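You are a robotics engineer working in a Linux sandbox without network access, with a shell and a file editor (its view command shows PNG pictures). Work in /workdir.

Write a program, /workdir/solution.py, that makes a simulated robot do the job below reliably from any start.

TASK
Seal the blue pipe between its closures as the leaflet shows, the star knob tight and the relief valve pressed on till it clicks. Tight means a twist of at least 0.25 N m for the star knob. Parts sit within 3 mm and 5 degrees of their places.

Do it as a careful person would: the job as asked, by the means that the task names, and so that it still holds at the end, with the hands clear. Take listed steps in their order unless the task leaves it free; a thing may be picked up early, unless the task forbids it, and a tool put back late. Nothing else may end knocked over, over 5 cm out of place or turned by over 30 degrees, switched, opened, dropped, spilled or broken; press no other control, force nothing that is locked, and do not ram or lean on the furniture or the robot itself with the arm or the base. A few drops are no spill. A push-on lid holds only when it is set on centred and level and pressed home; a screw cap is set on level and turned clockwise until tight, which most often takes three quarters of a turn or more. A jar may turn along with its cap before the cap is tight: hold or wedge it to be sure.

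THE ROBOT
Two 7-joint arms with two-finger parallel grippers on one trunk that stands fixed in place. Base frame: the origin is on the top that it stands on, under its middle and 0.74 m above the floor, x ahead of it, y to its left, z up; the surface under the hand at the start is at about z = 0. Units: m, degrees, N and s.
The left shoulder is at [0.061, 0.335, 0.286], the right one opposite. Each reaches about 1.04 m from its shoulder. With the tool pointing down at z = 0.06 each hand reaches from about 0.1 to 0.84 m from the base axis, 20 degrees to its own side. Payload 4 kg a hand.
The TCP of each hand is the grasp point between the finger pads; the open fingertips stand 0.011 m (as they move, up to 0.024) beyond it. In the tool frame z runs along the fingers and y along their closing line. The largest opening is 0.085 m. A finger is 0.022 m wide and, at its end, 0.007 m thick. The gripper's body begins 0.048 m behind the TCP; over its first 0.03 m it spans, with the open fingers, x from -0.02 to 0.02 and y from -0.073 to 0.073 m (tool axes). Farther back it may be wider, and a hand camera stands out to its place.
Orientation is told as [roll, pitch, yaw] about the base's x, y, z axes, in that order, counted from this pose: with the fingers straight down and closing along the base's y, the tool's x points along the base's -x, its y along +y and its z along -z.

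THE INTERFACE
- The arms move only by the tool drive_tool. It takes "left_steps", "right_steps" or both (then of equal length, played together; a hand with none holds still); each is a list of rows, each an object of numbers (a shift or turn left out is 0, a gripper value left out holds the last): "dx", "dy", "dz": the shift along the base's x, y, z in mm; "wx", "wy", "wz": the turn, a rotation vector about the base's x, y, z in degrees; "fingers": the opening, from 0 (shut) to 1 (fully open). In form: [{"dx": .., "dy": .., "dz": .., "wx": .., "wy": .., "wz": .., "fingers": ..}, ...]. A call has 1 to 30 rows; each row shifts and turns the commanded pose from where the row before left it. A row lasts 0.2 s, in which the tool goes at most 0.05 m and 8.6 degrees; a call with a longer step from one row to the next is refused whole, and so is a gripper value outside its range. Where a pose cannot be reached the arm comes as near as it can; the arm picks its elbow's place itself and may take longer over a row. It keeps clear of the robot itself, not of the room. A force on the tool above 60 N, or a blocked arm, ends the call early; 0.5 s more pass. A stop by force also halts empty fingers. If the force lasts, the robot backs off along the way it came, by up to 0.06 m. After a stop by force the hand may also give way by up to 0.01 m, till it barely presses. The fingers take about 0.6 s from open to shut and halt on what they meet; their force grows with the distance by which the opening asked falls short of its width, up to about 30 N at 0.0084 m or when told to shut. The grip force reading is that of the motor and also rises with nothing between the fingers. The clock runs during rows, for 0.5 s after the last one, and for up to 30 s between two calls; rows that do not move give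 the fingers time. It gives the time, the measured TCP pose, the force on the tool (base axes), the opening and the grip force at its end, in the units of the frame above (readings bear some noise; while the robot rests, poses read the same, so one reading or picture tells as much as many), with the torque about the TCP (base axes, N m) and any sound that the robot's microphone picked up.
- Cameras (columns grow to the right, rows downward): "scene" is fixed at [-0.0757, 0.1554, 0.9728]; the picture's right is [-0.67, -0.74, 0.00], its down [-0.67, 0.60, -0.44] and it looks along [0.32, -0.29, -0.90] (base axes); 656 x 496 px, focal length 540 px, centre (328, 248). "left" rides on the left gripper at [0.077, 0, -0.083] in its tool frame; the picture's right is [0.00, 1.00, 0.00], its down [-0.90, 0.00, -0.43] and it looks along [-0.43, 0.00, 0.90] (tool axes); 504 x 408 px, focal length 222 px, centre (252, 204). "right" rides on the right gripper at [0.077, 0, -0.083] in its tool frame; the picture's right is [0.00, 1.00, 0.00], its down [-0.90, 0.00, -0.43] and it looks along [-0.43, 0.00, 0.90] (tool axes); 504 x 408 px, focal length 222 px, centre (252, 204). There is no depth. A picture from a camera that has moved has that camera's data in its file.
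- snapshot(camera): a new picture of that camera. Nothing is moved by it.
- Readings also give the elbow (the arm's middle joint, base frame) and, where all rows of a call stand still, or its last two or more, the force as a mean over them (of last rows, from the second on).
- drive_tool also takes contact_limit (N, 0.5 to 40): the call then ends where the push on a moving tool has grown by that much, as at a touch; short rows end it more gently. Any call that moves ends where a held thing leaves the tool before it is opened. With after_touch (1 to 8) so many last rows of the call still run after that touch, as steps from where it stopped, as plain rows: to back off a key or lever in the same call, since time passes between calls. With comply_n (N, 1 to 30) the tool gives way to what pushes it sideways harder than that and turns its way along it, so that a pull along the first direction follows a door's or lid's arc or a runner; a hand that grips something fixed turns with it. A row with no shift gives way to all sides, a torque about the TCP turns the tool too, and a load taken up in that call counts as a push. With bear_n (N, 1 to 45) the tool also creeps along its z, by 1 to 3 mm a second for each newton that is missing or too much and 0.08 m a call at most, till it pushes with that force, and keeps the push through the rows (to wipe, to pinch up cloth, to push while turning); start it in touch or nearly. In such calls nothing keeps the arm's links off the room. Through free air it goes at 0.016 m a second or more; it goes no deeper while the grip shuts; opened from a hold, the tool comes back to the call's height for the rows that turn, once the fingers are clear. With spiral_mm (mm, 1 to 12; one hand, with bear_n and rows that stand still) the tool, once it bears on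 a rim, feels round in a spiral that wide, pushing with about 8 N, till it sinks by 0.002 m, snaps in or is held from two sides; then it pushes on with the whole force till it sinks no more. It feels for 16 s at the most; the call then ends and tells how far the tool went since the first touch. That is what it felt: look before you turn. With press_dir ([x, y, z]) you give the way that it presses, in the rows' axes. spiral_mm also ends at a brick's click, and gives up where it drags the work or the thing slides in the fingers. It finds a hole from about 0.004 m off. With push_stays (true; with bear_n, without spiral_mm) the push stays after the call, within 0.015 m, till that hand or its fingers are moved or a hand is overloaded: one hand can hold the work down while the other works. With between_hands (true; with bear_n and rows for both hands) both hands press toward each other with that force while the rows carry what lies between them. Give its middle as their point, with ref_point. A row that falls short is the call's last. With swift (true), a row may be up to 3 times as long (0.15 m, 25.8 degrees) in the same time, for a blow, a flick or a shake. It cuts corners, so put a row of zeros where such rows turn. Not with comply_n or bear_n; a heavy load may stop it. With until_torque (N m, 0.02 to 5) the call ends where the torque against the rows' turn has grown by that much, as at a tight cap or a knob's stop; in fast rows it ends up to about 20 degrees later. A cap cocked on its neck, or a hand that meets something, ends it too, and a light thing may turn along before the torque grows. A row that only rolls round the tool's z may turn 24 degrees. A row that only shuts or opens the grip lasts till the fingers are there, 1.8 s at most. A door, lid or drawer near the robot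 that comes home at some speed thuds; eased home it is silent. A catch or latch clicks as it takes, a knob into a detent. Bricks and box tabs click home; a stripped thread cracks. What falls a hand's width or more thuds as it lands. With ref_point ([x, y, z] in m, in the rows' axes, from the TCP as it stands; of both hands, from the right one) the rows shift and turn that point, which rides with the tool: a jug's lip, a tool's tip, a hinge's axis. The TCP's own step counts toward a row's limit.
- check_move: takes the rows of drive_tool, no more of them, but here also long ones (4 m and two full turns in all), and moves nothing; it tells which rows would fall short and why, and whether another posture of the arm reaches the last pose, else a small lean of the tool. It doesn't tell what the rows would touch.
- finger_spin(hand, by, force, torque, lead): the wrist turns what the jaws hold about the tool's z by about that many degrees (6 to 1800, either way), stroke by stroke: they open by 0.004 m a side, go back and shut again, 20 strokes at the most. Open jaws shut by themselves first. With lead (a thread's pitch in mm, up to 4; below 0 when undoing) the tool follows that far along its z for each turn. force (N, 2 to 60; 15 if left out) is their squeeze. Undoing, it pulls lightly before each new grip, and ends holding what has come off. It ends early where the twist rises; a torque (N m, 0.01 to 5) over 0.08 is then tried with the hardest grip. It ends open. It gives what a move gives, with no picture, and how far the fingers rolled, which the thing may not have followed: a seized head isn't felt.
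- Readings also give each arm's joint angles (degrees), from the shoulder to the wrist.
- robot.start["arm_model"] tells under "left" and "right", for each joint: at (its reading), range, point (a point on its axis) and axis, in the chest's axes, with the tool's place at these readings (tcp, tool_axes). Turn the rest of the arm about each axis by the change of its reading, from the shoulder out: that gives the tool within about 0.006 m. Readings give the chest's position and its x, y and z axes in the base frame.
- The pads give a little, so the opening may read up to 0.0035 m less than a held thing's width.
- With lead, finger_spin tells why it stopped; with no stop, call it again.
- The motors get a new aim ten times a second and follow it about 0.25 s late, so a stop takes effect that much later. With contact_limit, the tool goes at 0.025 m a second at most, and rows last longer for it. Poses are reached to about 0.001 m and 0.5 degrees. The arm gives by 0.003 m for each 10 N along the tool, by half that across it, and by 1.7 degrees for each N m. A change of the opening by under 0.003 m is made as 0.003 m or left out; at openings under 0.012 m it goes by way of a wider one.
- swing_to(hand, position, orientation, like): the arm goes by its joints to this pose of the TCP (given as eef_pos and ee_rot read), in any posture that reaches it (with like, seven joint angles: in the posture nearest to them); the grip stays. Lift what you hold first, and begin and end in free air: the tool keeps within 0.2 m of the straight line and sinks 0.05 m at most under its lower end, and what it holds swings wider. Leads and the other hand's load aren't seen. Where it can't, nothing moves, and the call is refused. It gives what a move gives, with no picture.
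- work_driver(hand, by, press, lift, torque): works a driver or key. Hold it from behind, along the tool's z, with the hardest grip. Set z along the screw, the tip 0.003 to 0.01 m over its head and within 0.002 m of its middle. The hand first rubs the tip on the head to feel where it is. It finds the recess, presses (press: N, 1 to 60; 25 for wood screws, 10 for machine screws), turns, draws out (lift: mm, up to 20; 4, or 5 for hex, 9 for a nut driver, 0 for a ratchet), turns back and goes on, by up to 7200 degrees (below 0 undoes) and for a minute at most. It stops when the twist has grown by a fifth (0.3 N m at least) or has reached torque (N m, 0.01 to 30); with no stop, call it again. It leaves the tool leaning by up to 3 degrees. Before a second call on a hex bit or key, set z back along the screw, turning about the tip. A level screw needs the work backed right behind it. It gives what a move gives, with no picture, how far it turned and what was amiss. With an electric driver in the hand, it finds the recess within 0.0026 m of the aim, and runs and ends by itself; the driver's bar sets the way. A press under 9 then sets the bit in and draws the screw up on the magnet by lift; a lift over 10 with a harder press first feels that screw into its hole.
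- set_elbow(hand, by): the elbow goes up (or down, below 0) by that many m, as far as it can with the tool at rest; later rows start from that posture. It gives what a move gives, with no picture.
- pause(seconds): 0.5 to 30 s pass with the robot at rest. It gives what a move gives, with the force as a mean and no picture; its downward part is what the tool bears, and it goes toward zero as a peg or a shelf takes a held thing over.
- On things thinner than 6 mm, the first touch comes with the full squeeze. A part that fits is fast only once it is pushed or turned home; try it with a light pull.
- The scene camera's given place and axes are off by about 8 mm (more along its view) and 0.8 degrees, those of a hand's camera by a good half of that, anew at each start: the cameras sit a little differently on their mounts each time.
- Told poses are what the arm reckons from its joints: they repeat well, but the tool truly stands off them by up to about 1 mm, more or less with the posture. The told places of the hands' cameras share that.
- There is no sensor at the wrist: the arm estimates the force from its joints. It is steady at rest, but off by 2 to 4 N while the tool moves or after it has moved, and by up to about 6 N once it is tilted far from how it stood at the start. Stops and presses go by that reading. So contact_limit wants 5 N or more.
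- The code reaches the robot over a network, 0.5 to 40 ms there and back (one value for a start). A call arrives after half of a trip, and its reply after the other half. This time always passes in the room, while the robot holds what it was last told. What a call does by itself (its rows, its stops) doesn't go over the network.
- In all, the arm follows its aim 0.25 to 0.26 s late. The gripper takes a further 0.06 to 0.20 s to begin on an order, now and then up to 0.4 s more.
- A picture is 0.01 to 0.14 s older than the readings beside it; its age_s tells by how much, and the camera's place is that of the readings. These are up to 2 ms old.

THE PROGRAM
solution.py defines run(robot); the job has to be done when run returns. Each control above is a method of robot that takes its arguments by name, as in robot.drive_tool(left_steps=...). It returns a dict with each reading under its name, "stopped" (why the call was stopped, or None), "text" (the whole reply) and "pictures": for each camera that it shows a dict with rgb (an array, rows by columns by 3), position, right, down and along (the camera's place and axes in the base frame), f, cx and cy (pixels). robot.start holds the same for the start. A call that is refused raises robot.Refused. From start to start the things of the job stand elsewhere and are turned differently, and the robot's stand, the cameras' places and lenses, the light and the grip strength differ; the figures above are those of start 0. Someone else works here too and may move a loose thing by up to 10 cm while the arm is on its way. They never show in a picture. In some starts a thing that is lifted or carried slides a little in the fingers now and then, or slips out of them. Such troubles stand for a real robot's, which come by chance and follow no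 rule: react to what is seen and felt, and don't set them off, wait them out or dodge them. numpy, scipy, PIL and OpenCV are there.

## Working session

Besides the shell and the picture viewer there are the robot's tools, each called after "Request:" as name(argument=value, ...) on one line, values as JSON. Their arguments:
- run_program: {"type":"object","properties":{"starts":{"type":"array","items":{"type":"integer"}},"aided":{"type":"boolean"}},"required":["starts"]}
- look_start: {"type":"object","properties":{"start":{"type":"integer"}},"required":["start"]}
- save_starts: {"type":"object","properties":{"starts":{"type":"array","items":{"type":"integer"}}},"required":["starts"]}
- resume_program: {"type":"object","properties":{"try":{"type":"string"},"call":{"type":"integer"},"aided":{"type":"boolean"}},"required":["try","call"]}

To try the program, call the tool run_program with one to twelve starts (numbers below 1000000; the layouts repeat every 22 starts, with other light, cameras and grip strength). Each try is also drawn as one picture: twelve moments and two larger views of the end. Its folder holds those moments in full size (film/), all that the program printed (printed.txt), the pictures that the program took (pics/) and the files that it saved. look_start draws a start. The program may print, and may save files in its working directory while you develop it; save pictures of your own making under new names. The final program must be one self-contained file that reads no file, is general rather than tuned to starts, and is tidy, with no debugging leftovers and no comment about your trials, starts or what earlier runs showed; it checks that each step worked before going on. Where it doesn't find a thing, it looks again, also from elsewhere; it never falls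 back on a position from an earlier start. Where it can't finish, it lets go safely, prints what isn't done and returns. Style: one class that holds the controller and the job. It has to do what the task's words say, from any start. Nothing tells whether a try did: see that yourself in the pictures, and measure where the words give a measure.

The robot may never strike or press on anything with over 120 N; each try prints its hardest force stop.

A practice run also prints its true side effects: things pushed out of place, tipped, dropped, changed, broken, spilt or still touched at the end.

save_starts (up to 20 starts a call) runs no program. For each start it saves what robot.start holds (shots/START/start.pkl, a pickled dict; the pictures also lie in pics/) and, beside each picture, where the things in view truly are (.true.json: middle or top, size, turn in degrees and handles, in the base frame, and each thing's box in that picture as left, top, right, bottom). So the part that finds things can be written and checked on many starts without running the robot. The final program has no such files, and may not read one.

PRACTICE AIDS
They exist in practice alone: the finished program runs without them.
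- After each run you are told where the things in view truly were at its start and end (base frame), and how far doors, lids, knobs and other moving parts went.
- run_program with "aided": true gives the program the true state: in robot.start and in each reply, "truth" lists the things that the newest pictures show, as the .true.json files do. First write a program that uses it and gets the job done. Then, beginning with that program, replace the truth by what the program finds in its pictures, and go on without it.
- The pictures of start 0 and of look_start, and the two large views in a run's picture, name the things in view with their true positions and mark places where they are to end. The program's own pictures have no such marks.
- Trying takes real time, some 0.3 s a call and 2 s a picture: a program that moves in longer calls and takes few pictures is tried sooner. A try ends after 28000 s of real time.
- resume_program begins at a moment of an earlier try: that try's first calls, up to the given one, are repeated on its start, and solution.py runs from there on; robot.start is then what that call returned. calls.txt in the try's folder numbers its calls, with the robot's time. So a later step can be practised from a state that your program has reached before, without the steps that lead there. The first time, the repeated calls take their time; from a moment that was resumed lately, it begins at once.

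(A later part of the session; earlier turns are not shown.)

```bash
cd /workdir; sed -n 255,362p src/e_job.py
```

```text
        hand, opening, rotation = self.hold.hand, self.opening(step), self.pose_for(step, step.rest)[1]
        self.grip(hand, opening)
        for height in (0.03, 0.0):
            centre = self.inspect(step, step.play).centre
            position = centre - rotation @ self.hold.centre + height * UP
            self.check_way(hand, position, opening, self.surroundings())
            if self.drive(hand, position, rotation, stride=0.005, contact_limit=8):
                raise Setback("the hand does not get to the %s" % step.name)
        self.settle(hand, position, rotation)
        return centre

    def take_back(self, step):
        """Grips a part again that does not sit right on its post, and lifts it a little."""
        self.grasp(step, self.hold, self.reach_for(step))
        self.seated.remove(step)
        self.drive(self.hold.hand, self.position(self.hold.hand) + 0.015 * UP, stride=0.005)

    def sits(self, step, exactly):
        """Whether the part is seen down on its seat and, if that has to be exact, not tilted by its socket's rim."""
        found = self.inspect(step, step.play * step.catches)
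        tilted = step.catches and exactly and angle_between(found.turn[:, 2], step.turn[:, 2]) > 3
        return found.foot < step.rest + 0.0045 and not tilted

    def seat(self, step):
        """Puts the part on its post and sees whether it rests there, even if it slipped on the way down."""
        for attempt in range(4):
            astray = False
            if self.held:
                try:
                    self.insert(step)
                except Setback as setback:
                    if self.held:
                        raise
                    print("Setback:", setback)
                    astray = step.play and not step.catches
                self.release(step)
                self.seated.append(step)
            else:
                self.reach_for(step)
            if not astray and self.sits(step, exactly=attempt < 2):
                return
            self.take_back(step)
        raise Setback("the %s does not sit right" % step.name)

    def tighten(self, step):
        """Turns the knob down until the twist has risen twice running. One that binds too early is taken off again."""
        hand, rises = self.hold.hand, 0
        position = self.pose_for(step, step.rest)[0]
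        if np.linalg.norm(position - self.position(hand)) > 0.0025 or angle_between(self.rotation(hand)[:, 2], -UP) > 2:
            self.reach_for(step)
        for _ in range(8):
            self.call("finger_spin", hand=hand, by=720, lead=1.25, torque=TIGHTENING_TORQUE)
            rises = rises + 1 if "twist" in (self.state["stopped"] or "") else 0
            if rises == 2:
                break
        if self.inspect(step).foot > step.foot + 0.004:
            self.reach_for(step)
            self.call("finger_spin", hand=hand, by=-1800, lead=-1.25)
            self.take_back(step)
            raise Setback("the star knob does not run down its thread")
        if rises < 2:
            raise Setback("the star knob does not get tight")

    def press_on(self, step):
        """Presses on the valve's cap with the shut fingers until it has clicked and is firmly down.

        The arm gives sideways under the load, which would cock the valve, so each small step steers back.
        """
        hand, rotation = self.hold.hand, self.rotation(self.hold.hand)
        tip = toe(rotation, PAD_HALF_WIDTH)
        cap = self.on_post(step.post, step.foot + step.kind.length)
        home = cap - rotation @ tip
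        self.drive(hand, self.position(hand) * FLAT + (home[2] + 0.035) * UP)
        self.grip(hand, 0)
        self.check_way(hand, home, 0, self.surroundings())
        self.settle(hand, home + 0.012 * UP, rotation)
        unloaded, shifts = self.upward_force(hand), []
        for _ in range(25):
            lack = cap - self.position(hand) - self.rotation(hand) @ tip
            if self.upward_force(hand) - unloaded > (20 if self.clicked else 38) or lack[2] > 0.004:
                break
            shifts.append(lack * FLAT - 0.002 * UP)
            self.drive(hand, self.position(hand) + shifts[-1])
        self.drive(hand, self.position(hand) - sum(shifts), stride=0.01)
        self.settle(hand, home + 0.035 * UP, rotation)
        self.grip(hand, FULL_OPENING)
        self.inspect(step)
        if not self.clicked or abs(lack[2]) > 0.004:
            raise Setback("the relief valve does not go home")

    # Putting a part aside

    def room(self, spots, thing=None):
        """How far the spots are from each thing but this one, and from where the bench may end at its front."""
        feet = [drum(foot, UP, 0.06, 1) for foot in self.feet]
        distances = [distance for distance, _ in self.surroundings(thing)[1:]] + self.fixtures() + feet
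        edge = self.depth(self.landmarks).max() + 0.03
        return np.stack([distance(spots) for distance in distances] + [edge - self.depth(spots)], 1)

    def free_spots(self):
        """Roomy spots among the bench's landmarks or between them and the wall, those near the plate first."""
        spots = self.random.dirichlet([0.15] * len(self.landmarks), 900) @ self.landmarks
        spots += (self.random.random(len(spots)) ** 3 * self.depth(spots))[:, None] * self.wall.turn[:, 1]
        room, middle = self.room(spots).min(1), self.plate.centre if self.plate else self.landmarks.mean(0)
        order = np.argsort(np.linalg.norm(spots - middle, axis=1) - 2 * np.minimum(room, 0.1))
        chosen = []
        for spot in spots[order][room[order] > 0.06]:
            if all(np.linalg.norm(spot - other) > 0.07 for other in chosen):
```

```bash
cd /workdir; awk '/STEP relief valve 559/{f=1} f' runs/049_start6/debug.txt | head -90; cat dev/z_miss.py
```

```text
STEP relief valve 559.2
  PLAN relief valve [ 334.3 -103.7   11.2] right cost 3.14 pick 0.61 drop 0.48 tilt 25 slant 65 [47.6 47.6  0.  98.2 10.1 58.1 13.6]
    560.6 r drive 1x{'fingers': 1.0}  -> [185.1  98.8 255.4] [-0.9, -1.0, 99.6] F [-1.7, 0.8, 0.2] w 85.1 0.0 
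    564.6 r swing_to dev2 -> [259.4  28.3 251.4] [9.6, 2.8, 156.5] F [-1.4, 1.0, 1.0] w 85.1 0.1 
    568.6 r swing_to dev1 -> [316.4 -54.5 257.5] [13.6, -15.5, -149.8] F [-0.5, 1.8, 0.3] w 85.1 0.1 
    571.2 r swing_to dev2 -> [339.6 -90.3 263.1] [-0.1, -25.0, -111.8] F [-2.6, 1.6, 0.1] w 85.1 0.0 
   LOOK 74 right 0.1s noplate [(0.77, 0.12)]
         peg[246. 293.] p0 q0.90 l0.15 u2.3 | *valve[ 335. -104.] p89 q0.85 l0.15 u1.5 e[-0.1 -0.1  0.2] T90
    572.6 r drive 4x{'dx': 0.12, 'dy': -0.17, 'dz': -23.66, 'wx': -0.01, 'wy': -0.02, 'wz': 0.04}  -> [340.2 -91.8 168.7] [0.1, -25.0, -111.5] F [-0.9, 2.2, 2.7] w 85.1 0.0 
   LOOK 75 right 0.0s noplate [(0.82, 0.1)]
         peg[246. 293.] p0 q0.90 l0.15 u2.3 | *valve[ 335. -104.] p90 q0.86 l0.15 u1.2 e[-0.1 -0.3  0.2] T90
    573.9 r drive 1x{'fingers': 0.46}  -> [340.1 -91.8 168.9] [0.1, -24.9, -111.5] F [-0.6, 1.9, 2.2] w 39.6 0.0 
    575.0 r drive 3x{'dy': 0.18, 'dz': -26.81, 'wx': -0.02, 'wy': 0.04, 'wz': -0.1}  -> [339.9 -90.5  87.3] [0.0, -25.3, -111.8] F [-1.4, -1.2, 1.7] w 39.6 0.1 
   LOOK 76 right 0.1s noplate [(0.0, 0.0)]
         peg[246. 293.] p0 q0.90 l0.15 u2.3 | *valve[ 335. -104.] p90 q0.76 l0.15 u1.2 e[0.1 0.1 0.2] T90
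    578.0 r drive 2x{'dx': 0.23, 'dy': -0.19, 'dz': -29.41, 'wx': 0.14, 'wy': -0.06, 'wz': 0.02} {'contact_limit': 12} -> [339.8 -91.3  29.9] [0.2, -24.9, -111.9] F [-0.2, 0.8, 1.2] w 39.6 0.0 
   LOOK 77 right 0.1s noplate [(0.0, 0.0)]
         peg[246. 293.] p0 q0.90 l0.15 u2.3 | *valve[ 335. -104.] p90 q0.76 l0.15 u1.2 e[0.1 0.1 0.2] T90
    578.8 r drive 1x{'dx': 0.56, 'dy': 0.42, 'dz': -1.42, 'wx': -0.03, 'wy': 0.21, 'wz': 0.06}  -> [341.  -91.1  28. ] [-0.5, -25.0, -111.6] F [-0.9, 0.3, 0.6] w 39.6 0.0 
    579.5 r drive 1x{'dx': -0.64, 'dy': 0.22, 'dz': 0.48, 'wx': -0.17, 'wy': -0.42, 'wz': 0.06}  -> [340.  -90.1  29. ] [0.2, -25.1, -111.9] F [-0.5, 0.1, 1.4] w 39.6 0.1 
    580.3 r drive 1x{'dx': 0.36, 'dy': -0.78, 'dz': -0.52, 'wx': 0.16, 'wy': 0.13, 'wz': 0.06}  -> [341.  -91.   27.7] [0.2, -25.2, -111.9] F [-0.1, 1.1, 1.2] w 39.6 0.1 
      joints [46.8 47.9 -1.2 97.9 11.3 58.4 12.5]
    581.4 r drive 1x{'fingers': 0.0}  -> [340.9 -91.   27.6] [0.4, -24.7, -111.9] F [-0.2, 0.4, 1.2] w 20.9 33.6 
TEST relief valve aside 4
    584.4 r drive 12x{'dz': 19.42}  -> [340.4 -91.5 260.7] [0.2, -24.9, -111.8] F [-1.0, 1.2, -1.4] w 20.9 34.3 
   LOOK 78 right 0.1s noplate [(0.76, 0.12)] | HELD q[0.16, 0.72, 0.72, 0.6, 0.72, 0.74, 0.7] s0.57 d[ 1.7 -0.   3.9] r[-0.  -0.3 -0. ] e[ 0.1 -0.8  0.3] T90 now e[ 0.2 -0.7  4.6] T90
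    587.5 r swing_to dev3 -> [506.4 -18.  356.9] [28.8, 13.4, -102.9] F [-0.8, 0.3, -2.0] w 20.9 33.7 
    590.3 r swing_to dev6 -> [542.4  34.4 595.5] [71.9, 32.8, -66.5] F [0.0, 0.9, -3.8] w 20.9 33.5 
    592.4 r swing_to dev1 -> [552.7  95.1 550.9] [77.9, 28.2, -49.8] F [0.5, -0.9, -1.8] w 20.9 33.3 
    594.3 r swing_to dev4 -> [490.5 141.5 442.8] [69.5, 31.0, -32.9] F [0.7, -0.7, -0.8] w 20.9 33.7 
    597.6 r swing_to dev2 -> [223.5  16.9 269. ] [0.1, 64.8, -45.0] F [1.8, 2.0, -0.5] w 20.9 33.8 
   LOOK 79 right 0.1s plate q0.76 s0.27 u6.5 [193.6  80. ] yaw-68.4 e[ 0.6  1.  -0.5] | HELD q[0.08, 0.58, 0.15, 0.16, 0.56, 0.56, 0.21] s0.53 d[ 5.  -0.1 -0.8] r[0.1 1.8 0.1] e[ 1.9 -2.6  5.6] T1 now e[ 3.  -3.5  0.7] T1
      joints [ 21.6  29.   -0.9 114.5 122.8 -81.9 -33.8]
    605.5 r drive 30x{'dx': 0.02, 'dy': 0.01, 'dz': -6.04, 'wy': 0.01} {'contact_limit': 8} -> [224.5  17.4  89.2] [-1.0, 65.3, -45.9] F [-0.5, -1.9, -0.5] w 20.9 33.7 
      foot 55.0 (rest 33.5)
   LOOK 80 right 0.1s plate q0.70 s0.37 u3.2 [192.3  79.6] yaw-67.8 e[-0.7  0.6 -0.5] | HELD q[0.1, 0.41, 0.12, 0.15, 0.42, 0.33, 0.18] s0.51 d[ 4.2  0.1 -2.1] r[ 0.  -1.4  0.1] e[ 2.9 -3.1  4.7] T1 now e[ 2.8 -3.   0. ] T1
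    606.3 r drive 1x{'dx': -0.47, 'dy': -0.28, 'dz': 0.06, 'wx': 0.08, 'wy': -0.51}  -> [223.3  16.8  89.3] [0.2, 64.8, -44.8] F [-0.2, -1.0, 0.2] w 20.9 34.0 
      joints [ 21.   54.4  -1.6 116.7 116.9 -67.4  -9.4]
    608.0 r drive 7x{'dx': 0.1, 'dy': 0.05, 'dz': -4.8, 'wx': 0.01, 'wy': 0.03} {'contact_limit': 10} -> [224.   16.6  73.1] [0.3, 64.8, -44.7] F [1.2, 0.0, 0.0] w 20.9 33.9 ["stopped in row 6 (right hand): the force on the tool changed by as much as was asked; the commanded pose now lies on the row's line, as far along as the tool got"]
      foot 38.8 (rest 33.5)
    609.2 r drive 3x{'dz': 4.22}  -> [223.9  16.6  87. ] [0.4, 64.8, -44.7] F [-0.3, -0.5, -3.4] w 20.9 33.9 
   LOOK 81 right 0.1s plate q0.70 s0.39 u3.1 [192.6  79.5] yaw-67.6 e[-0.4  0.5 -0.5] | HELD q[0.06, 0.65, 0.18, 0.14, 0.4, 0.38, 0.18] s0.52 d[ 4.6 -0.1 -1.3] r[ 0.1 -0.   0.2] e[ 1.8 -2.4  4.5] T5 now e[ 2.4 -2.8 -0.3] T5
      joints [ 20.8  54.7  -1.9 116.5 117.  -67.2  -9.3]
    611.0 r drive 7x{'dx': 0.02, 'dy': 0.07, 'dz': -4.47, 'wy': 0.04} {'contact_limit': 10} -> [223.8  17.2  68.5] [0.3, 64.9, -44.7] F [-0.2, 1.5, -2.1] w 20.9 33.4 ["stopped in row 6 (right hand): the force on the tool changed by as much as was asked; the commanded pose now lies on the row's line, as far along as the tool got"]
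      foot 34.2 (rest 33.5)
    612.1 r drive 1x{'fingers': 0.39}  -> [223.9  17.   69.5] [0.4, 65.4, -44.6] F [0.8, -0.5, 1.0] w 33.7 0.0 
   LOOK 82 right 0.0s plate q0.66 s0.44 u2.7 [192.4  79.7] yaw-67.4 e[-0.6  0.7 -0.5]
         *peg[245. 294.] p0 q0.86 l0.15 u3.6
    613.5 r drive 4x{'dz': 7.5}  -> [223.7  16.8 100.3] [0.5, 65.3, -44.6] F [1.1, 0.8, -2.2] w 33.7 0.1 
   LOOK 83 right 0.0s plate q0.76 s0.46 u2.7 [192.7  79.8] yaw-67.6 e[-0.3  0.8 -0.5]
         *peg[246. 294.] p0 q0.86 l0.15 u3.2
    615.0 r drive 4x{'dz': 7.5}  -> [224.   16.9 129.6] [0.4, 65.3, -44.7] F [0.7, 0.1, -2.5] w 33.7 0.0 
   LOOK 84 right 0.0s plate q0.73 s0.57 u2.3 [193.   79.7] yaw-67.6 e[ 0.   0.7 -0.5]
         *peg[246. 294.] p0 q0.85 l0.15 u3.0
Setback: the relief valve is not on its post
    616.0 l drive 1x{'fingers': 0.68}  -> [362.8 410.  369.4] [-0.1, 0.1, -79.1] F [-0.5, -2.2, -0.5] w 58.1 0.0 
    617.1 r drive 1x{'fingers': 0.68}  -> [224.1  16.9 129.4] [0.4, 65.4, -44.6] F [0.7, 0.0, -2.8] w 58.7 0.0 
    619.1 r drive 7x{'dz': 17.56}  -> [223.6  17.4 253.4] [0.5, 65.2, -44.6] F [0.1, 0.9, -1.6] w 58.7 0.0 
   LOOK 85 scene 0.1s plate q0.80 s0.66 u32.2 [194.7  88.3] yaw-67.4 e[ 1.7  9.3 -0.5]
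         *peg[246. 294.] p0 q0.85 l0.15 u3.0 | *valve[192.  54.] p90 q0.55 l0.04 u20.3 e[ 2.1 11.  -2.8] T102
STEP relief valve 619.1
    621.3 l swing_to dev7 -> [307.3 177.3 278.8] [0.0, -15.1, -133.8] F [2.6, -1.8, 2.3] w 58.1 0.2 
   LOOK 86 left 0.1s plate q0.75 s0.93 u2.4 [192.6  78.9] yaw-67.5 e[-0.4 -0.1 -0.5]
         *peg[245. 293.] p0 q0.94 l0.15 u1.7 | *valve[188.  42.] p90 q0.71 l0.15 u2.4 e[-2.3 -1.5 -2.8] T102
  PLAN relief valve [187.7  41.5  31.2] none None
    627.0 r swing_to dev0 -> [561.2  65.7 361.4] [11.8, 72.9, -88.0] F [-1.8, 1.4, -1.4] w 58.7 0.1 
    630.2 r swing_to dev2 -> [470.5  40.1 303.3] [15.4, 50.5, -111.6] F [-0.4, 0.4, -0.1] w 58.7 0.0 
    631.0 r swing_to dev3 -> [464.1  32.7 297.2] [14.9, 49.2, -113.5] F [1.8, 1.1, 0.4] w 58.7 0.0 
    633.1 r swing_to dev2 -> [ 443.6 -102.7  264.4] [19.8, 34.8, -132.5] F [0.7, 2.0, -0.9] w 58.7 0.0 
    637.0 r swing_to dev7 -> [ 373.  -328.4  369.1] [0.2, 0.1, 148.7] F [0.0, -1.2, -1.7] w 58.7 0.1 
    638.4 l drive 1x{'fingers': 0.0}  -> [307.5 177.5 278.7] [0.0, -15.0, -133.8] F [1.4, -2.7, 1.9] w 0.0 26.4 
    643.2 l swing_to dev2 -> [199.2  33.7 312.8] [-0.1, -19.8, 103.9] F [0.1, -0.6, 2.9] w 0.0 26.5 
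   LOOK 87 left 0.2s plate q0.75 s0.90 u2.0 [193.2  79.6] yaw-67.7 e[ 0.2  0.6 -0.5]
         *peg[245. 293.] p0 q0.94 l0.15 u1.7 | *valve[190.  44.] p90 q0.79 l0.15 u1.6 e[-0.1  1.  -2.8] T102
    645.7 l drive 5x{'dx': 0.45, 'dy': 0.55, 'dz': -27.09, 'wx': 0.03, 'wy': 0.03, 'wz': -0.04}  -> [201.4  36.8 177. ] [0.0, -20.2, 103.5] F [-0.7, -1.4, 1.2] w 0.0 26.8 
   LOOK 88 left 0.1s plate q0.72 s0.85 u1.7 [193.1  80. ] yaw-67.7 e[ 0.1  1.  -0.5]
         *peg[245. 293.] p0 q0.94 l0.15 u1.7 | *valve[190.  45.] p90 q0.66 l0.15 u1.2 e[ 0.1  1.6 -2.8] T102
    651.1 l drive 4x{'dx': 0.07, 'dy': 0.08, 'dz': -24.92, 'wx': -0.05, 'wy': -0.01, 'wz': 0.04} {'contact_limit': 8} -> [202.2  37.5  76.7] [0.0, -20.2, 103.5] F [0.1, 0.5, 1.7] w 0.0 27.3 
    651.8 l drive 1x{'dx': -0.52, 'dy': -0.39, 'dz': 0.63, 'wx': -0.19, 'wy': -0.05, 'wz': 0.14}  -> [201.7  36.2  77.7] [0.0, -20.1, 103.5] F [-0.7, -0.1, 1.2] w 0.0 26.6 
    652.5 l drive 1x{'dx': -0.02, 'dy': 0.91, 'dz': -0.37, 'wx': -0.1, 'wy': -0.02, 'wz': 0.14}  -> [201.9  37.   77.7] [0.1, -19.7, 103.8] F [-0.2, -2.9, 0.9] w 0.0 26.6 
      joints [ 91.8  40.1  37.  109.9 -20.   57.9  32.3]
    653.8 l drive 8x{'dx': -0.03, 'dy': 0.01, 'dz': -1.8} {'contact_limit': 5} -> [201.7  38.1  74.2] [0.1, -19.7, 103.8] F [-0.6, -2.1, 3.7] w 0.0 26.4 ["stopped in row 4 (left hand): the force on the tool changed by as much as was asked; the commanded pose now lies on the row's line, as far along as the tool got"]
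    654.5 l drive 1x{'dz': -2.0}  -> [201.7  38.   74. ] [0.2, -19.7, 103.8] F [-0.9, -1.8, 8.1] w 0.0 24.0 
    657.5 l drive 12x{'dx': -1.33, 'dy': -1.27} {'contact_limit': 10} -> [186.1  22.2  72.6] [0.1, -19.7, 103.8] F [-0.6, 0.1, 1.1] w 0.0 26.3 
    658.8 l drive 4x{'dz': 2.5}  -> [186.2  21.7  82.1] [0.1, -19.7, 103.8] F [-0.1, -0.8, 0.1] w 0.0 26.3 
    659.5 l drive 1x{'dx': 7.52, 'dy': 7.82, 'dz': -4.77, 'wx': 0.31, 'wy': -0.02, 'wz': -0.19}  -> [193.5  30.3  77.1] [0.2, -19.8, 103.8] F [0.3, -2.7, 2.6] w 0.0 26.1 
    660.3 l drive 1x{'dx': 0.22, 'dy': -0.78, 'dz': 0.23, 'wx': 0.24, 'wy': -0.14, 'wz': -0.23}  -> [194.3  29.4  78.4] [-0.3, -20.0, 103.5] F [-0.7, -0.9, -0.4] w 0.0 26.2 
    661.0 l drive 1x{'dx': -0.58, 'dy': 0.12, 'dz': -1.07, 'wx': -0.07, 'wy': 0.27, 'wz': 0.24}  -> [193.7  29.   77. ] [0.3, -20.1, 103.6] F [1.1, -0.6, 1.6] w 0.0 26.4 
      joints [ 92.2  40.5  35.8 108.6 -19.8  58.8  30.5]
    662.9 l drive 7x{'dy': 0.07, 'dz': -1.95} {'contact_limit': 5} -> [193.5  30.2  62.6] [0.2, -20.3, 103.6] F [1.2, -0.7, 2.6] w 0.0 26.3 


# ---- harness: the first hold of the knob and of the valve is believed wrongly and cannot be corrected by sight
_done=set(); _old_grasp=PipeTestJob.grasp; _old_held=PipeTestJob.notice_held
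def _grasp(s,step,hold,centre):
    _old_grasp(s,step,hold,centre)
    if step.kind in(KNOB,VALVE) and step.kind.name not in _done and step in STEPS:
        _done.add(step.kind.name); h=s.held; h.blind=True
        r=np.random.default_rng(int(1e4*abs(s.robot.start['left_eef_pos'][0]))+len(_done)); k=r.integers(4); sg=r.choice([-1,1])
        if k<2 and step.kind is VALVE:
            piv=h.centre+h.turn[:,2]*0.014; R=turned(0,sg*(15,8)[k]); h.centre,h.turn=piv+R@(h.centre-piv),R@h.turn; what='swivel %d'%(sg*(15,8)[k])
        elif k==3: h.centre=h.centre+0.003*h.turn[:,2]; what='slid 3'
        else: h.centre=h.centre+sg*0.0042*h.turn[:,0]; what='aside %d'%(4*sg)
        print('TEST',step.name,what)
def _held(s,view):
    h=s.held; c,t=h.centre,h.turn; _old_held(s,view)
    if getattr(h,'blind',0): h.centre,h.turn=c,t
PipeTestJob.grasp=_grasp; PipeTestJob.notice_held=_held
```

```bash
cd /workdir; sed -n 1,260p src/a_head.py
```

```text
"""Assembles the pipe pressure test rig in the order of its leaflet.

Parts are found by colour and measured by fitting their outlines to single pictures. The arms travel above
everything on the bench and come down only along straight lines that were checked for clearance.
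Lengths are in metres, except in the tables of shapes, which are in millimetres.
"""
from contextlib import suppress
from itertools import product

import cv2
import numpy as np
from scipy.ndimage import minimum_filter1d
from scipy.spatial.transform import Rotation


class Bag:
    """A record of named values."""

    def __init__(self, **values):
        vars(self).update(values)


class Setback(Exception):
    """A step did not work out and has to be begun again."""


class NoWay(Setback):
    """An arm cannot travel to a posture. Nothing has been touched."""


# Geometry

UP = np.array([0.0, 0.0, 1.0])
FLAT = np.array([1.0, 1.0, 0.0])


def unit(vectors):
    return vectors / np.maximum(np.linalg.norm(vectors, axis=-1, keepdims=True), 1e-12)


def turned(yaw, pitch=0.0, roll=0.0):
    return Rotation.from_euler("xyz", np.stack(np.broadcast_arrays(roll, pitch, yaw), -1), degrees=True).as_matrix()


def heading(vector):
    return np.degrees(np.arctan2(vector[1], vector[0]))


def angle_between(one, other):
    return np.degrees(np.arccos(np.clip(one @ other, -1, 1)))


def levelled(axis, rotation):
    """The rotation nearest to this one that points the axis straight up."""
    normal = np.cross(rotation @ axis, UP)
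    return Rotation.from_rotvec(unit(normal) * angle_between(rotation @ axis, UP), degrees=True).as_matrix() @ rotation


def from_segment(points, start, end):
    span = np.subtract(end, start) + 1e-9
    share = np.clip(((points - start) * span).sum(-1) / (span * span).sum(-1), 0, 1)
    return np.linalg.norm(points - start - share[..., None] * span, axis=-1)


def lathe(*profile, x=0.0, y=0.0, sides=36):
    """Corners of a convex turned shape, from (radius, height) pairs."""
    angles = np.pi / 2 + np.arange(sides) * 2 * np.pi / sides
    return np.vstack([np.c_[x + r * np.cos(angles), y + r * np.sin(angles), np.full(sides, z)]
                      for r, z in profile]) / 1000


def block(xs, ys, zs):
    return np.stack(np.meshgrid(xs, ys, zs), -1).reshape(-1, 3) / 1000


def body(colour, *pieces, kind="solid"):
    """Convex pieces whose joint outline shows in pictures; other kinds are a "bore" and single "edges"."""
    return Bag(colour=colour, pieces=pieces, kind=kind)


def drum(centre, axis, radius, length):
    """The signed distance from a cylinder, as a function of points."""
    def distance(points):
        along = (points - centre) @ axis
        across = np.sqrt(np.maximum(((points - centre) ** 2).sum(-1) - along ** 2, 0)) - radius
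        along = np.abs(along) - length / 2
        return np.hypot(np.maximum(along, 0), np.maximum(across, 0)) + np.minimum(np.maximum(along, across), 0)
    return distance


def wedge(pose, faces):
    """The signed distance from a convex solid with faces (nx, ny, nz, offset), as a function of points."""
    faces = np.array(faces, float)
    return lambda points: ((points - pose.centre) @ (pose.turn @ faces[:, :3].T) - faces[:, 3]).max(-1)


# The robot

HANDS = ("left", "right")
OTHER = {"left": "right", "right": "left"}
WITHOUT_PADS, WITH_PADS = slice(38), slice(52)  # Which of an arm's balls have to keep clear of an obstacle.
FINGERS_DOWN = np.diag([-1.0, 1.0, -1.0])
FULL_OPENING = 0.085
PAD_HALF_WIDTH = 0.011
LEVERS = np.array([0.5, 0.55, 0.4, 0.45, 0.25, 0.3, 0.08])  # About how far each joint moves the hand per radian.
# The trunk as capsules (start, end, radius), and the edges of an open finger in the tool frame.
TRUNK = [((0, 0, 0), (0, 0, 0.02), 0.06), ((-0.09, 0, 0.09), (0.055, 0, 0.09), 0.036),
         ((0, 0, 0.1), (-0.165, 0, 0.71), 0.03), ((-0.13, -0.07, 0.82), (-0.13, 0.07, 0.82), 0.09)]
OPEN_FINGER = np.reshape([
    (-10.73, 42.6, -23.99, -10.67, 42.6, 4.99), (-5.44, 42.6, 10.9, 5.75, 42.6, 10.88),
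    (10.42, 42.56, 8.31, 9.91, 48.82, 9.19), (7.06, 55.92, -4.81, 7.03, 56, -21.31),
    (10.72, 25.1, -53.58, 10.35, 33.68, -43.54), (10.38, 8.45, -48.41, 10.27, 14.87, -48.35),
    (10.39, 1.34, -50.16, 10.37, 6.84, -48.67), (10.56, 15.25, -49.05, 10.47, 15.28, -50.49),
    (8.15, 16.93, -50.02, 7.84, 20.6, -51.7), (7.4, 60.95, -31.31, 7.39, 66.32, -33.28),
    (8.52, 20.55, -52.23, 8.25, 22.91, -54.25)], (-1, 2, 3)) / 1000
OPEN_JAWS = body("dark", *OPEN_FINGER, *OPEN_FINGER[:, ::-1] * (1, -1, 1), kind="edges")


def pointing(yaw, tilt, roll=0.0):
    """The tool's rotation, counted from the fingers pointing straight down."""
    return turned(yaw, tilt, roll) @ FINGERS_DOWN


def fingertip(width):
    """How far the fingers reach beyond the TCP at this opening."""
    return 0.011 + 0.92 * (np.sqrt(0.0572 ** 2 - (width / 2 - 0.0047) ** 2) - 0.0429)


def toe(rotation, half_width):
    """The lowest point of the shut fingers, in the tool frame."""
    return np.array([half_width * np.clip(-rotation[2, 0] / 0.1, -1, 1), 0, fingertip(0)])


def hand_balls(width):
    """Balls (x, y, z, radius) that fill the hand in the tool frame: those of the pads, and all others."""
    tip, half = fingertip(width), width / 2
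    pad = [(x, half + 0.0035, tip - back, 0.0045) for x in (-0.007, 0.007) for back in (0.004, 0.016, 0.03)]
    pad += [(0, half + 0.007, tip - 0.024, 0.008)]
    side = [(0, half + 0.012, tip - 0.046, 0.016), (0, half + 0.016, tip - 0.064, 0.018), (0, 0.046, -0.075, 0.02),
            (0, 0.014, -0.068, 0.02), (0.05, 0.024, -0.172, 0.026), (-0.043, 0.008, -0.091, 0.016),
            (-0.043, 0.008, -0.107, 0.016)]
    middle = [(0.082, 0, -0.096, 0.02), (0.055, 0, -0.112, 0.012), (0.022, 0, -0.105, 0.017),
              (-0.022, 0, -0.105, 0.017), (0, 0, -0.122, 0.042), (0, 0, -0.16, 0.043), (0, 0, -0.2, 0.043),
              (0, 0, -0.24, 0.043), (0, 0, -0.275, 0.048), (0, 0, -0.31, 0.054)]
    mirror = (1, -1, 1, 1)
    return np.vstack([pad, np.multiply(pad, mirror)]), np.vstack([side, np.multiply(side, mirror), middle])


def hand_pieces(width):
    """Convex pieces of the hand, in the tool frame, that stand in its own camera's picture."""
    tip, half = 1000 * fingertip(width), 500 * width
    pad = block((-11, 11), (half, half + 13), (tip - 38, tip))
    link = np.vstack([block((-14, 14), (half, half + 26), tip - 40), block((-19, 19), (12, 66), -66)])
    return [pad, link, pad * (1, -1, 1), link * (1, -1, 1), block((-20, 20), (-45, 45), (-70, -50))]


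# The things of the job

def part(name, colour, radius, length, *pieces, bore=(), pitches=(0, 90), usual=1, spins=(0,), count=1, alike=False,
         underside=None):
    """A round part about its z axis. It rests at one of the pitches, mostly the first; alike ends may be swapped.

    Its underside may be marked by a coloured ring, which shows once that side faces the camera well enough.
    """
    bodies = [body(colour, *pieces)] + [body(colour, *bore, kind="bore")] * bool(bore)
    return Bag(name=name, colour=colour, radius=radius / 1000, length=length / 1000, bodies=bodies,
               corners=np.vstack(pieces), pitches=pitches, usual=usual, spins=spins, count=count, alike=alike,
               slender=length > 2 * radius, underside=underside)


SEAL = part("seal", "black", 20, 16, lathe((20, -8), (20, 0)), lathe((15.7, 0), (15.7, 6), (14, 8)),
            bore=(lathe((11.7, -8)), lathe((12, 8))), pitches=(0, 180, 90), usual=2, count=2)
CORE = part("filler core", "cream", 10.5, 114, lathe((10.5, -57), (10.5, 56), (9.5, 57)), alike=True)
PIPE = part("pipe", "blue", 20, 120, lathe((20, -60), (20, 60)), alike=True)
CLOSURE = part("top closure", "red", 26, 20, lathe((26, -10), (26, 9), (25, 10)), pitches=(0, 90, 180),
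               underside=Bag(colour="dark", circles=[lathe((radius, -9)) for radius in (19.5, 20.5, 21.5)],
                             beside=lathe((16, -6)), facing=0.3))
KNOB = part("star knob", "black", 19, 23, lathe((16.3, -1), (16.3, 9.4), (14.4, 11.5)), lathe((9, -11.5), (9, 0)),
            *(lathe((7.5, -1), (7.5, 9.4), (5.6, 11.5), x=-11.9, sides=16) @ turned(72 * lobe) for lobe in range(5)),
            pitches=(0, 53, 90, 180), spins=(0, 24, 48),
            underside=Bag(colour="brass", circles=[lathe((7, -11.5)), lathe((6, -8))], beside=lathe((14, 0)),
                          facing=-0.2))
VALVE_CAP = lathe((9.5, 10), (10.8, 11.3), (10.8, 18.7), (9.5, 20))
VALVE = part("relief valve", "brass", 11, 40, lathe((9.9, -20), (11.2, -18.7), (11.2, -7.3), (9.9, -6)),
             lathe((8.7, -10), (8.7, 14)), VALVE_CAP, pitches=(0, 90, 180), usual=2)
# Seen from the cap, the valve's sleeve mirrors the bench, and the valve seems to end at the sleeve's dark shoulder.
VALVE_TO_SHOULDER = body("dark", lathe((10.5, -6), (8.7, -4), (8.7, 14)), VALVE_CAP)
PEG = part("peg", "blue", 30, 8, lathe((30, -4), (30, 4)), pitches=(0,))
PIN = Bag(radius=0.005, length=0.058)  # A cylinder about the peg's middle that takes in its pin.
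PARTS = (SEAL, PEG, CORE, PIPE, CLOSURE, KNOB, VALVE)
LEANS = (35, 60, 120, 145)  # About such are the pitches of a short part that fell and leans on something.

ROD = Bag(x=-0.022, radius=0.004, top=0.187)
NIPPLE = Bag(x=0.058, radius=0.01, top=0.04)
PLATE_TOP = 0.02
PLATE_FACES = [(1, 0, 0, 0.08), (-1, 0, 0, 0.08), (0, 1, 0, 0.045), (0, -1, 0, 0.045), (0, 0, 1, PLATE_TOP)]
PLATE_HOLES = [(x, y) for x in (-70, 70) for y in (-35, 35)]
PLATE_BODIES = [body("black", *(lathe((4, 20), x=x, y=y, sides=16) for x, y in PLATE_HOLES)),
                body(None, block((-79.5, 79.5), (-44.5, 44.5), 19))]
NIPPLE_BODY = body("brass", lathe((10, 20), (10, 26), x=58, sides=6), lathe((5, 26), (5, 38), (3.5, 40), x=58))
PLATE_MARKS = [("brass", lathe((0, 28), x=58, sides=1)[0], lathe((22, 28), x=58, sides=8))] + [
    ("black", lathe((0, 20), x=x, y=y, sides=1)[0], lathe((7.5, 20), x=x, y=y, sides=8)) for x, y in PLATE_HOLES]

LEAFLET_LEAN = turned(0, 0, 60)
LEAFLET_FACES = [(1, 0, 0, 0.21), (-1, 0, 0, 0.21), (0, 1, 0, 0.193), (*LEAFLET_LEAN[:, 2], 0), (0, 0, 1, 0.265)]
LEAFLET_SHEET = block(np.linspace(-210, 210, 8), np.linspace(0, 305, 6), 0) @ LEAFLET_LEAN.T
LEAFLET_MARKS = [(colour, LEAFLET_LEAN @ (x, y, 0) / 1000, lathe((ring, 0), x=x, y=y, sides=8) @ LEAFLET_LEAN.T)
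                 for colour, x, y, ring in [
                     ("red", -51, 138, 26), ("red", 50, 105, 26), ("red", -11, 172, 16), ("red", -109, 70, 18),
                     ("blue", -109, 42, 22), ("blue", 148, 232, 22), ("blue", 120, 140, 28), ("blue", -154, 104, 24),
                     ("brass", 147, 42, 18), ("brass", 155, 140, 18), ("black", -154, 140, 22),
                     ("black", 50, 141, 20), ("black", -51, 226, 24), ("black", -113, 172, 16),
                     ("black", 92, 172, 16), ("black", -11, 262, 16), ("black", -155, 199, 24),
                     ("black", 85, 42, 28)]]
WALL_VIEWS = 10  # So many pictures settle where the wall is.
# The strip along the wall where bottles and boxes stand, and rows of spots across it.
STRIP_FACES = [(0, -1, 0, 0.15), (0, 0, 1, 0.18)]
STRIP_STOPS = np.linspace(-1.1, 1.1, 221)
STRIP_ROWS = np.array([block(1000 * stop, np.arange(-135, 0, 10), 0) for stop in STRIP_STOPS])


# The steps and how their parts are held

CLUTTER = 0.205  # Nothing loose is higher than this.
CRUISE = 0.235  # Hands and their loads travel at least this high.
STANDOFF = 0.08  # The hands wait this far apart before and after one takes a part from the other.
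TIGHTENING_TORQUE = 0.45
AROUND = np.vstack([np.zeros(3), turned([0, 180, 60, 240, 120, 300])[:, :, 0]])
SLANTS = (0, -15, 15, -30, 30, -38, 38, -45, 45, -55, 55, -65, 65)  # Below 0, the hand's camera is on the low side.
LYING_SLANTS = (90, -90, 75, -75, 105, -105)
NUDGING_TILTS = (0, -20, 20, -35, 35, -50, 50, -65, 65)
# What may have become of a part between the pads: it stayed, it slid down, or it swivelled.
SLIPS = [Bag(drop=0, swivel=0, spread=(0.0002, 0.0007, 0.0002, 0.01, 0.004), reaches=(4, 3), doubt=0)] + [
    Bag(drop=drop, swivel=0, spread=(0.0005, 0.0007, 0.002, 0.01, 0.02), reaches=(8, 4, 3), doubt=0.07)
    for drop in (0.002, 0.007, 0.013)] + [
    Bag(drop=0, swivel=swivel, spread=(0.004, 0.0007, 0.002, 0.01, 0.2), reaches=(16, 8, 4, 3), doubt=0.15)
    for swivel in (0, -30, 30)]


def task(name, kind, post, foot, width, low, deep=0, proud=0, play=0, sunk=0, catches=False, flipped=False, force=10,
         slants=SLANTS):
    """A step of the leaflet.

    The part's foot ends at this height, and stands proud of it until it is turned or pressed home. It has this play
    on its post, and is sunk this far into a socket, on whose rim it may catch.
    It is held where it has this width, the fingers this low above its foot and this deep past its axis.
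    """
    return Bag(name=name, kind=kind, post=post, foot=foot / 1000, rest=(foot + proud) / 1000, width=width / 1000,
               low=low / 1000, deep=deep / 1000, play=play / 1000, rim=(foot + sunk) / 1000 if sunk else 0,
               catches=catches, turn=turned(0, 180 * flipped), force=force, slants=slants,
               squeeze=(width - 7) / 1000 if kind is SEAL else 0)


STEPS = [task("lower seal", SEAL, ROD, foot=20, width=31.4, low=8.5, play=7, sunk=4.5, catches=True,
              slants=(-38, -45, -55, -65)),
         task("filler core", CORE, ROD, foot=20, width=21, low=98, deep=8, sunk=16),
         task("pipe", PIPE, ROD, foot=28, width=40, low=100, deep=8, play=5),
         task("upper seal", SEAL, ROD, foot=140, width=40, low=9.5, play=7, sunk=8, flipped=True),
         task("top closure", CLOSURE, ROD, foot=152, width=52, low=5),
         task("star knob", KNOB, ROD, foot=172, width=36, low=10, proud=7, force=6, slants=(0,)),
```

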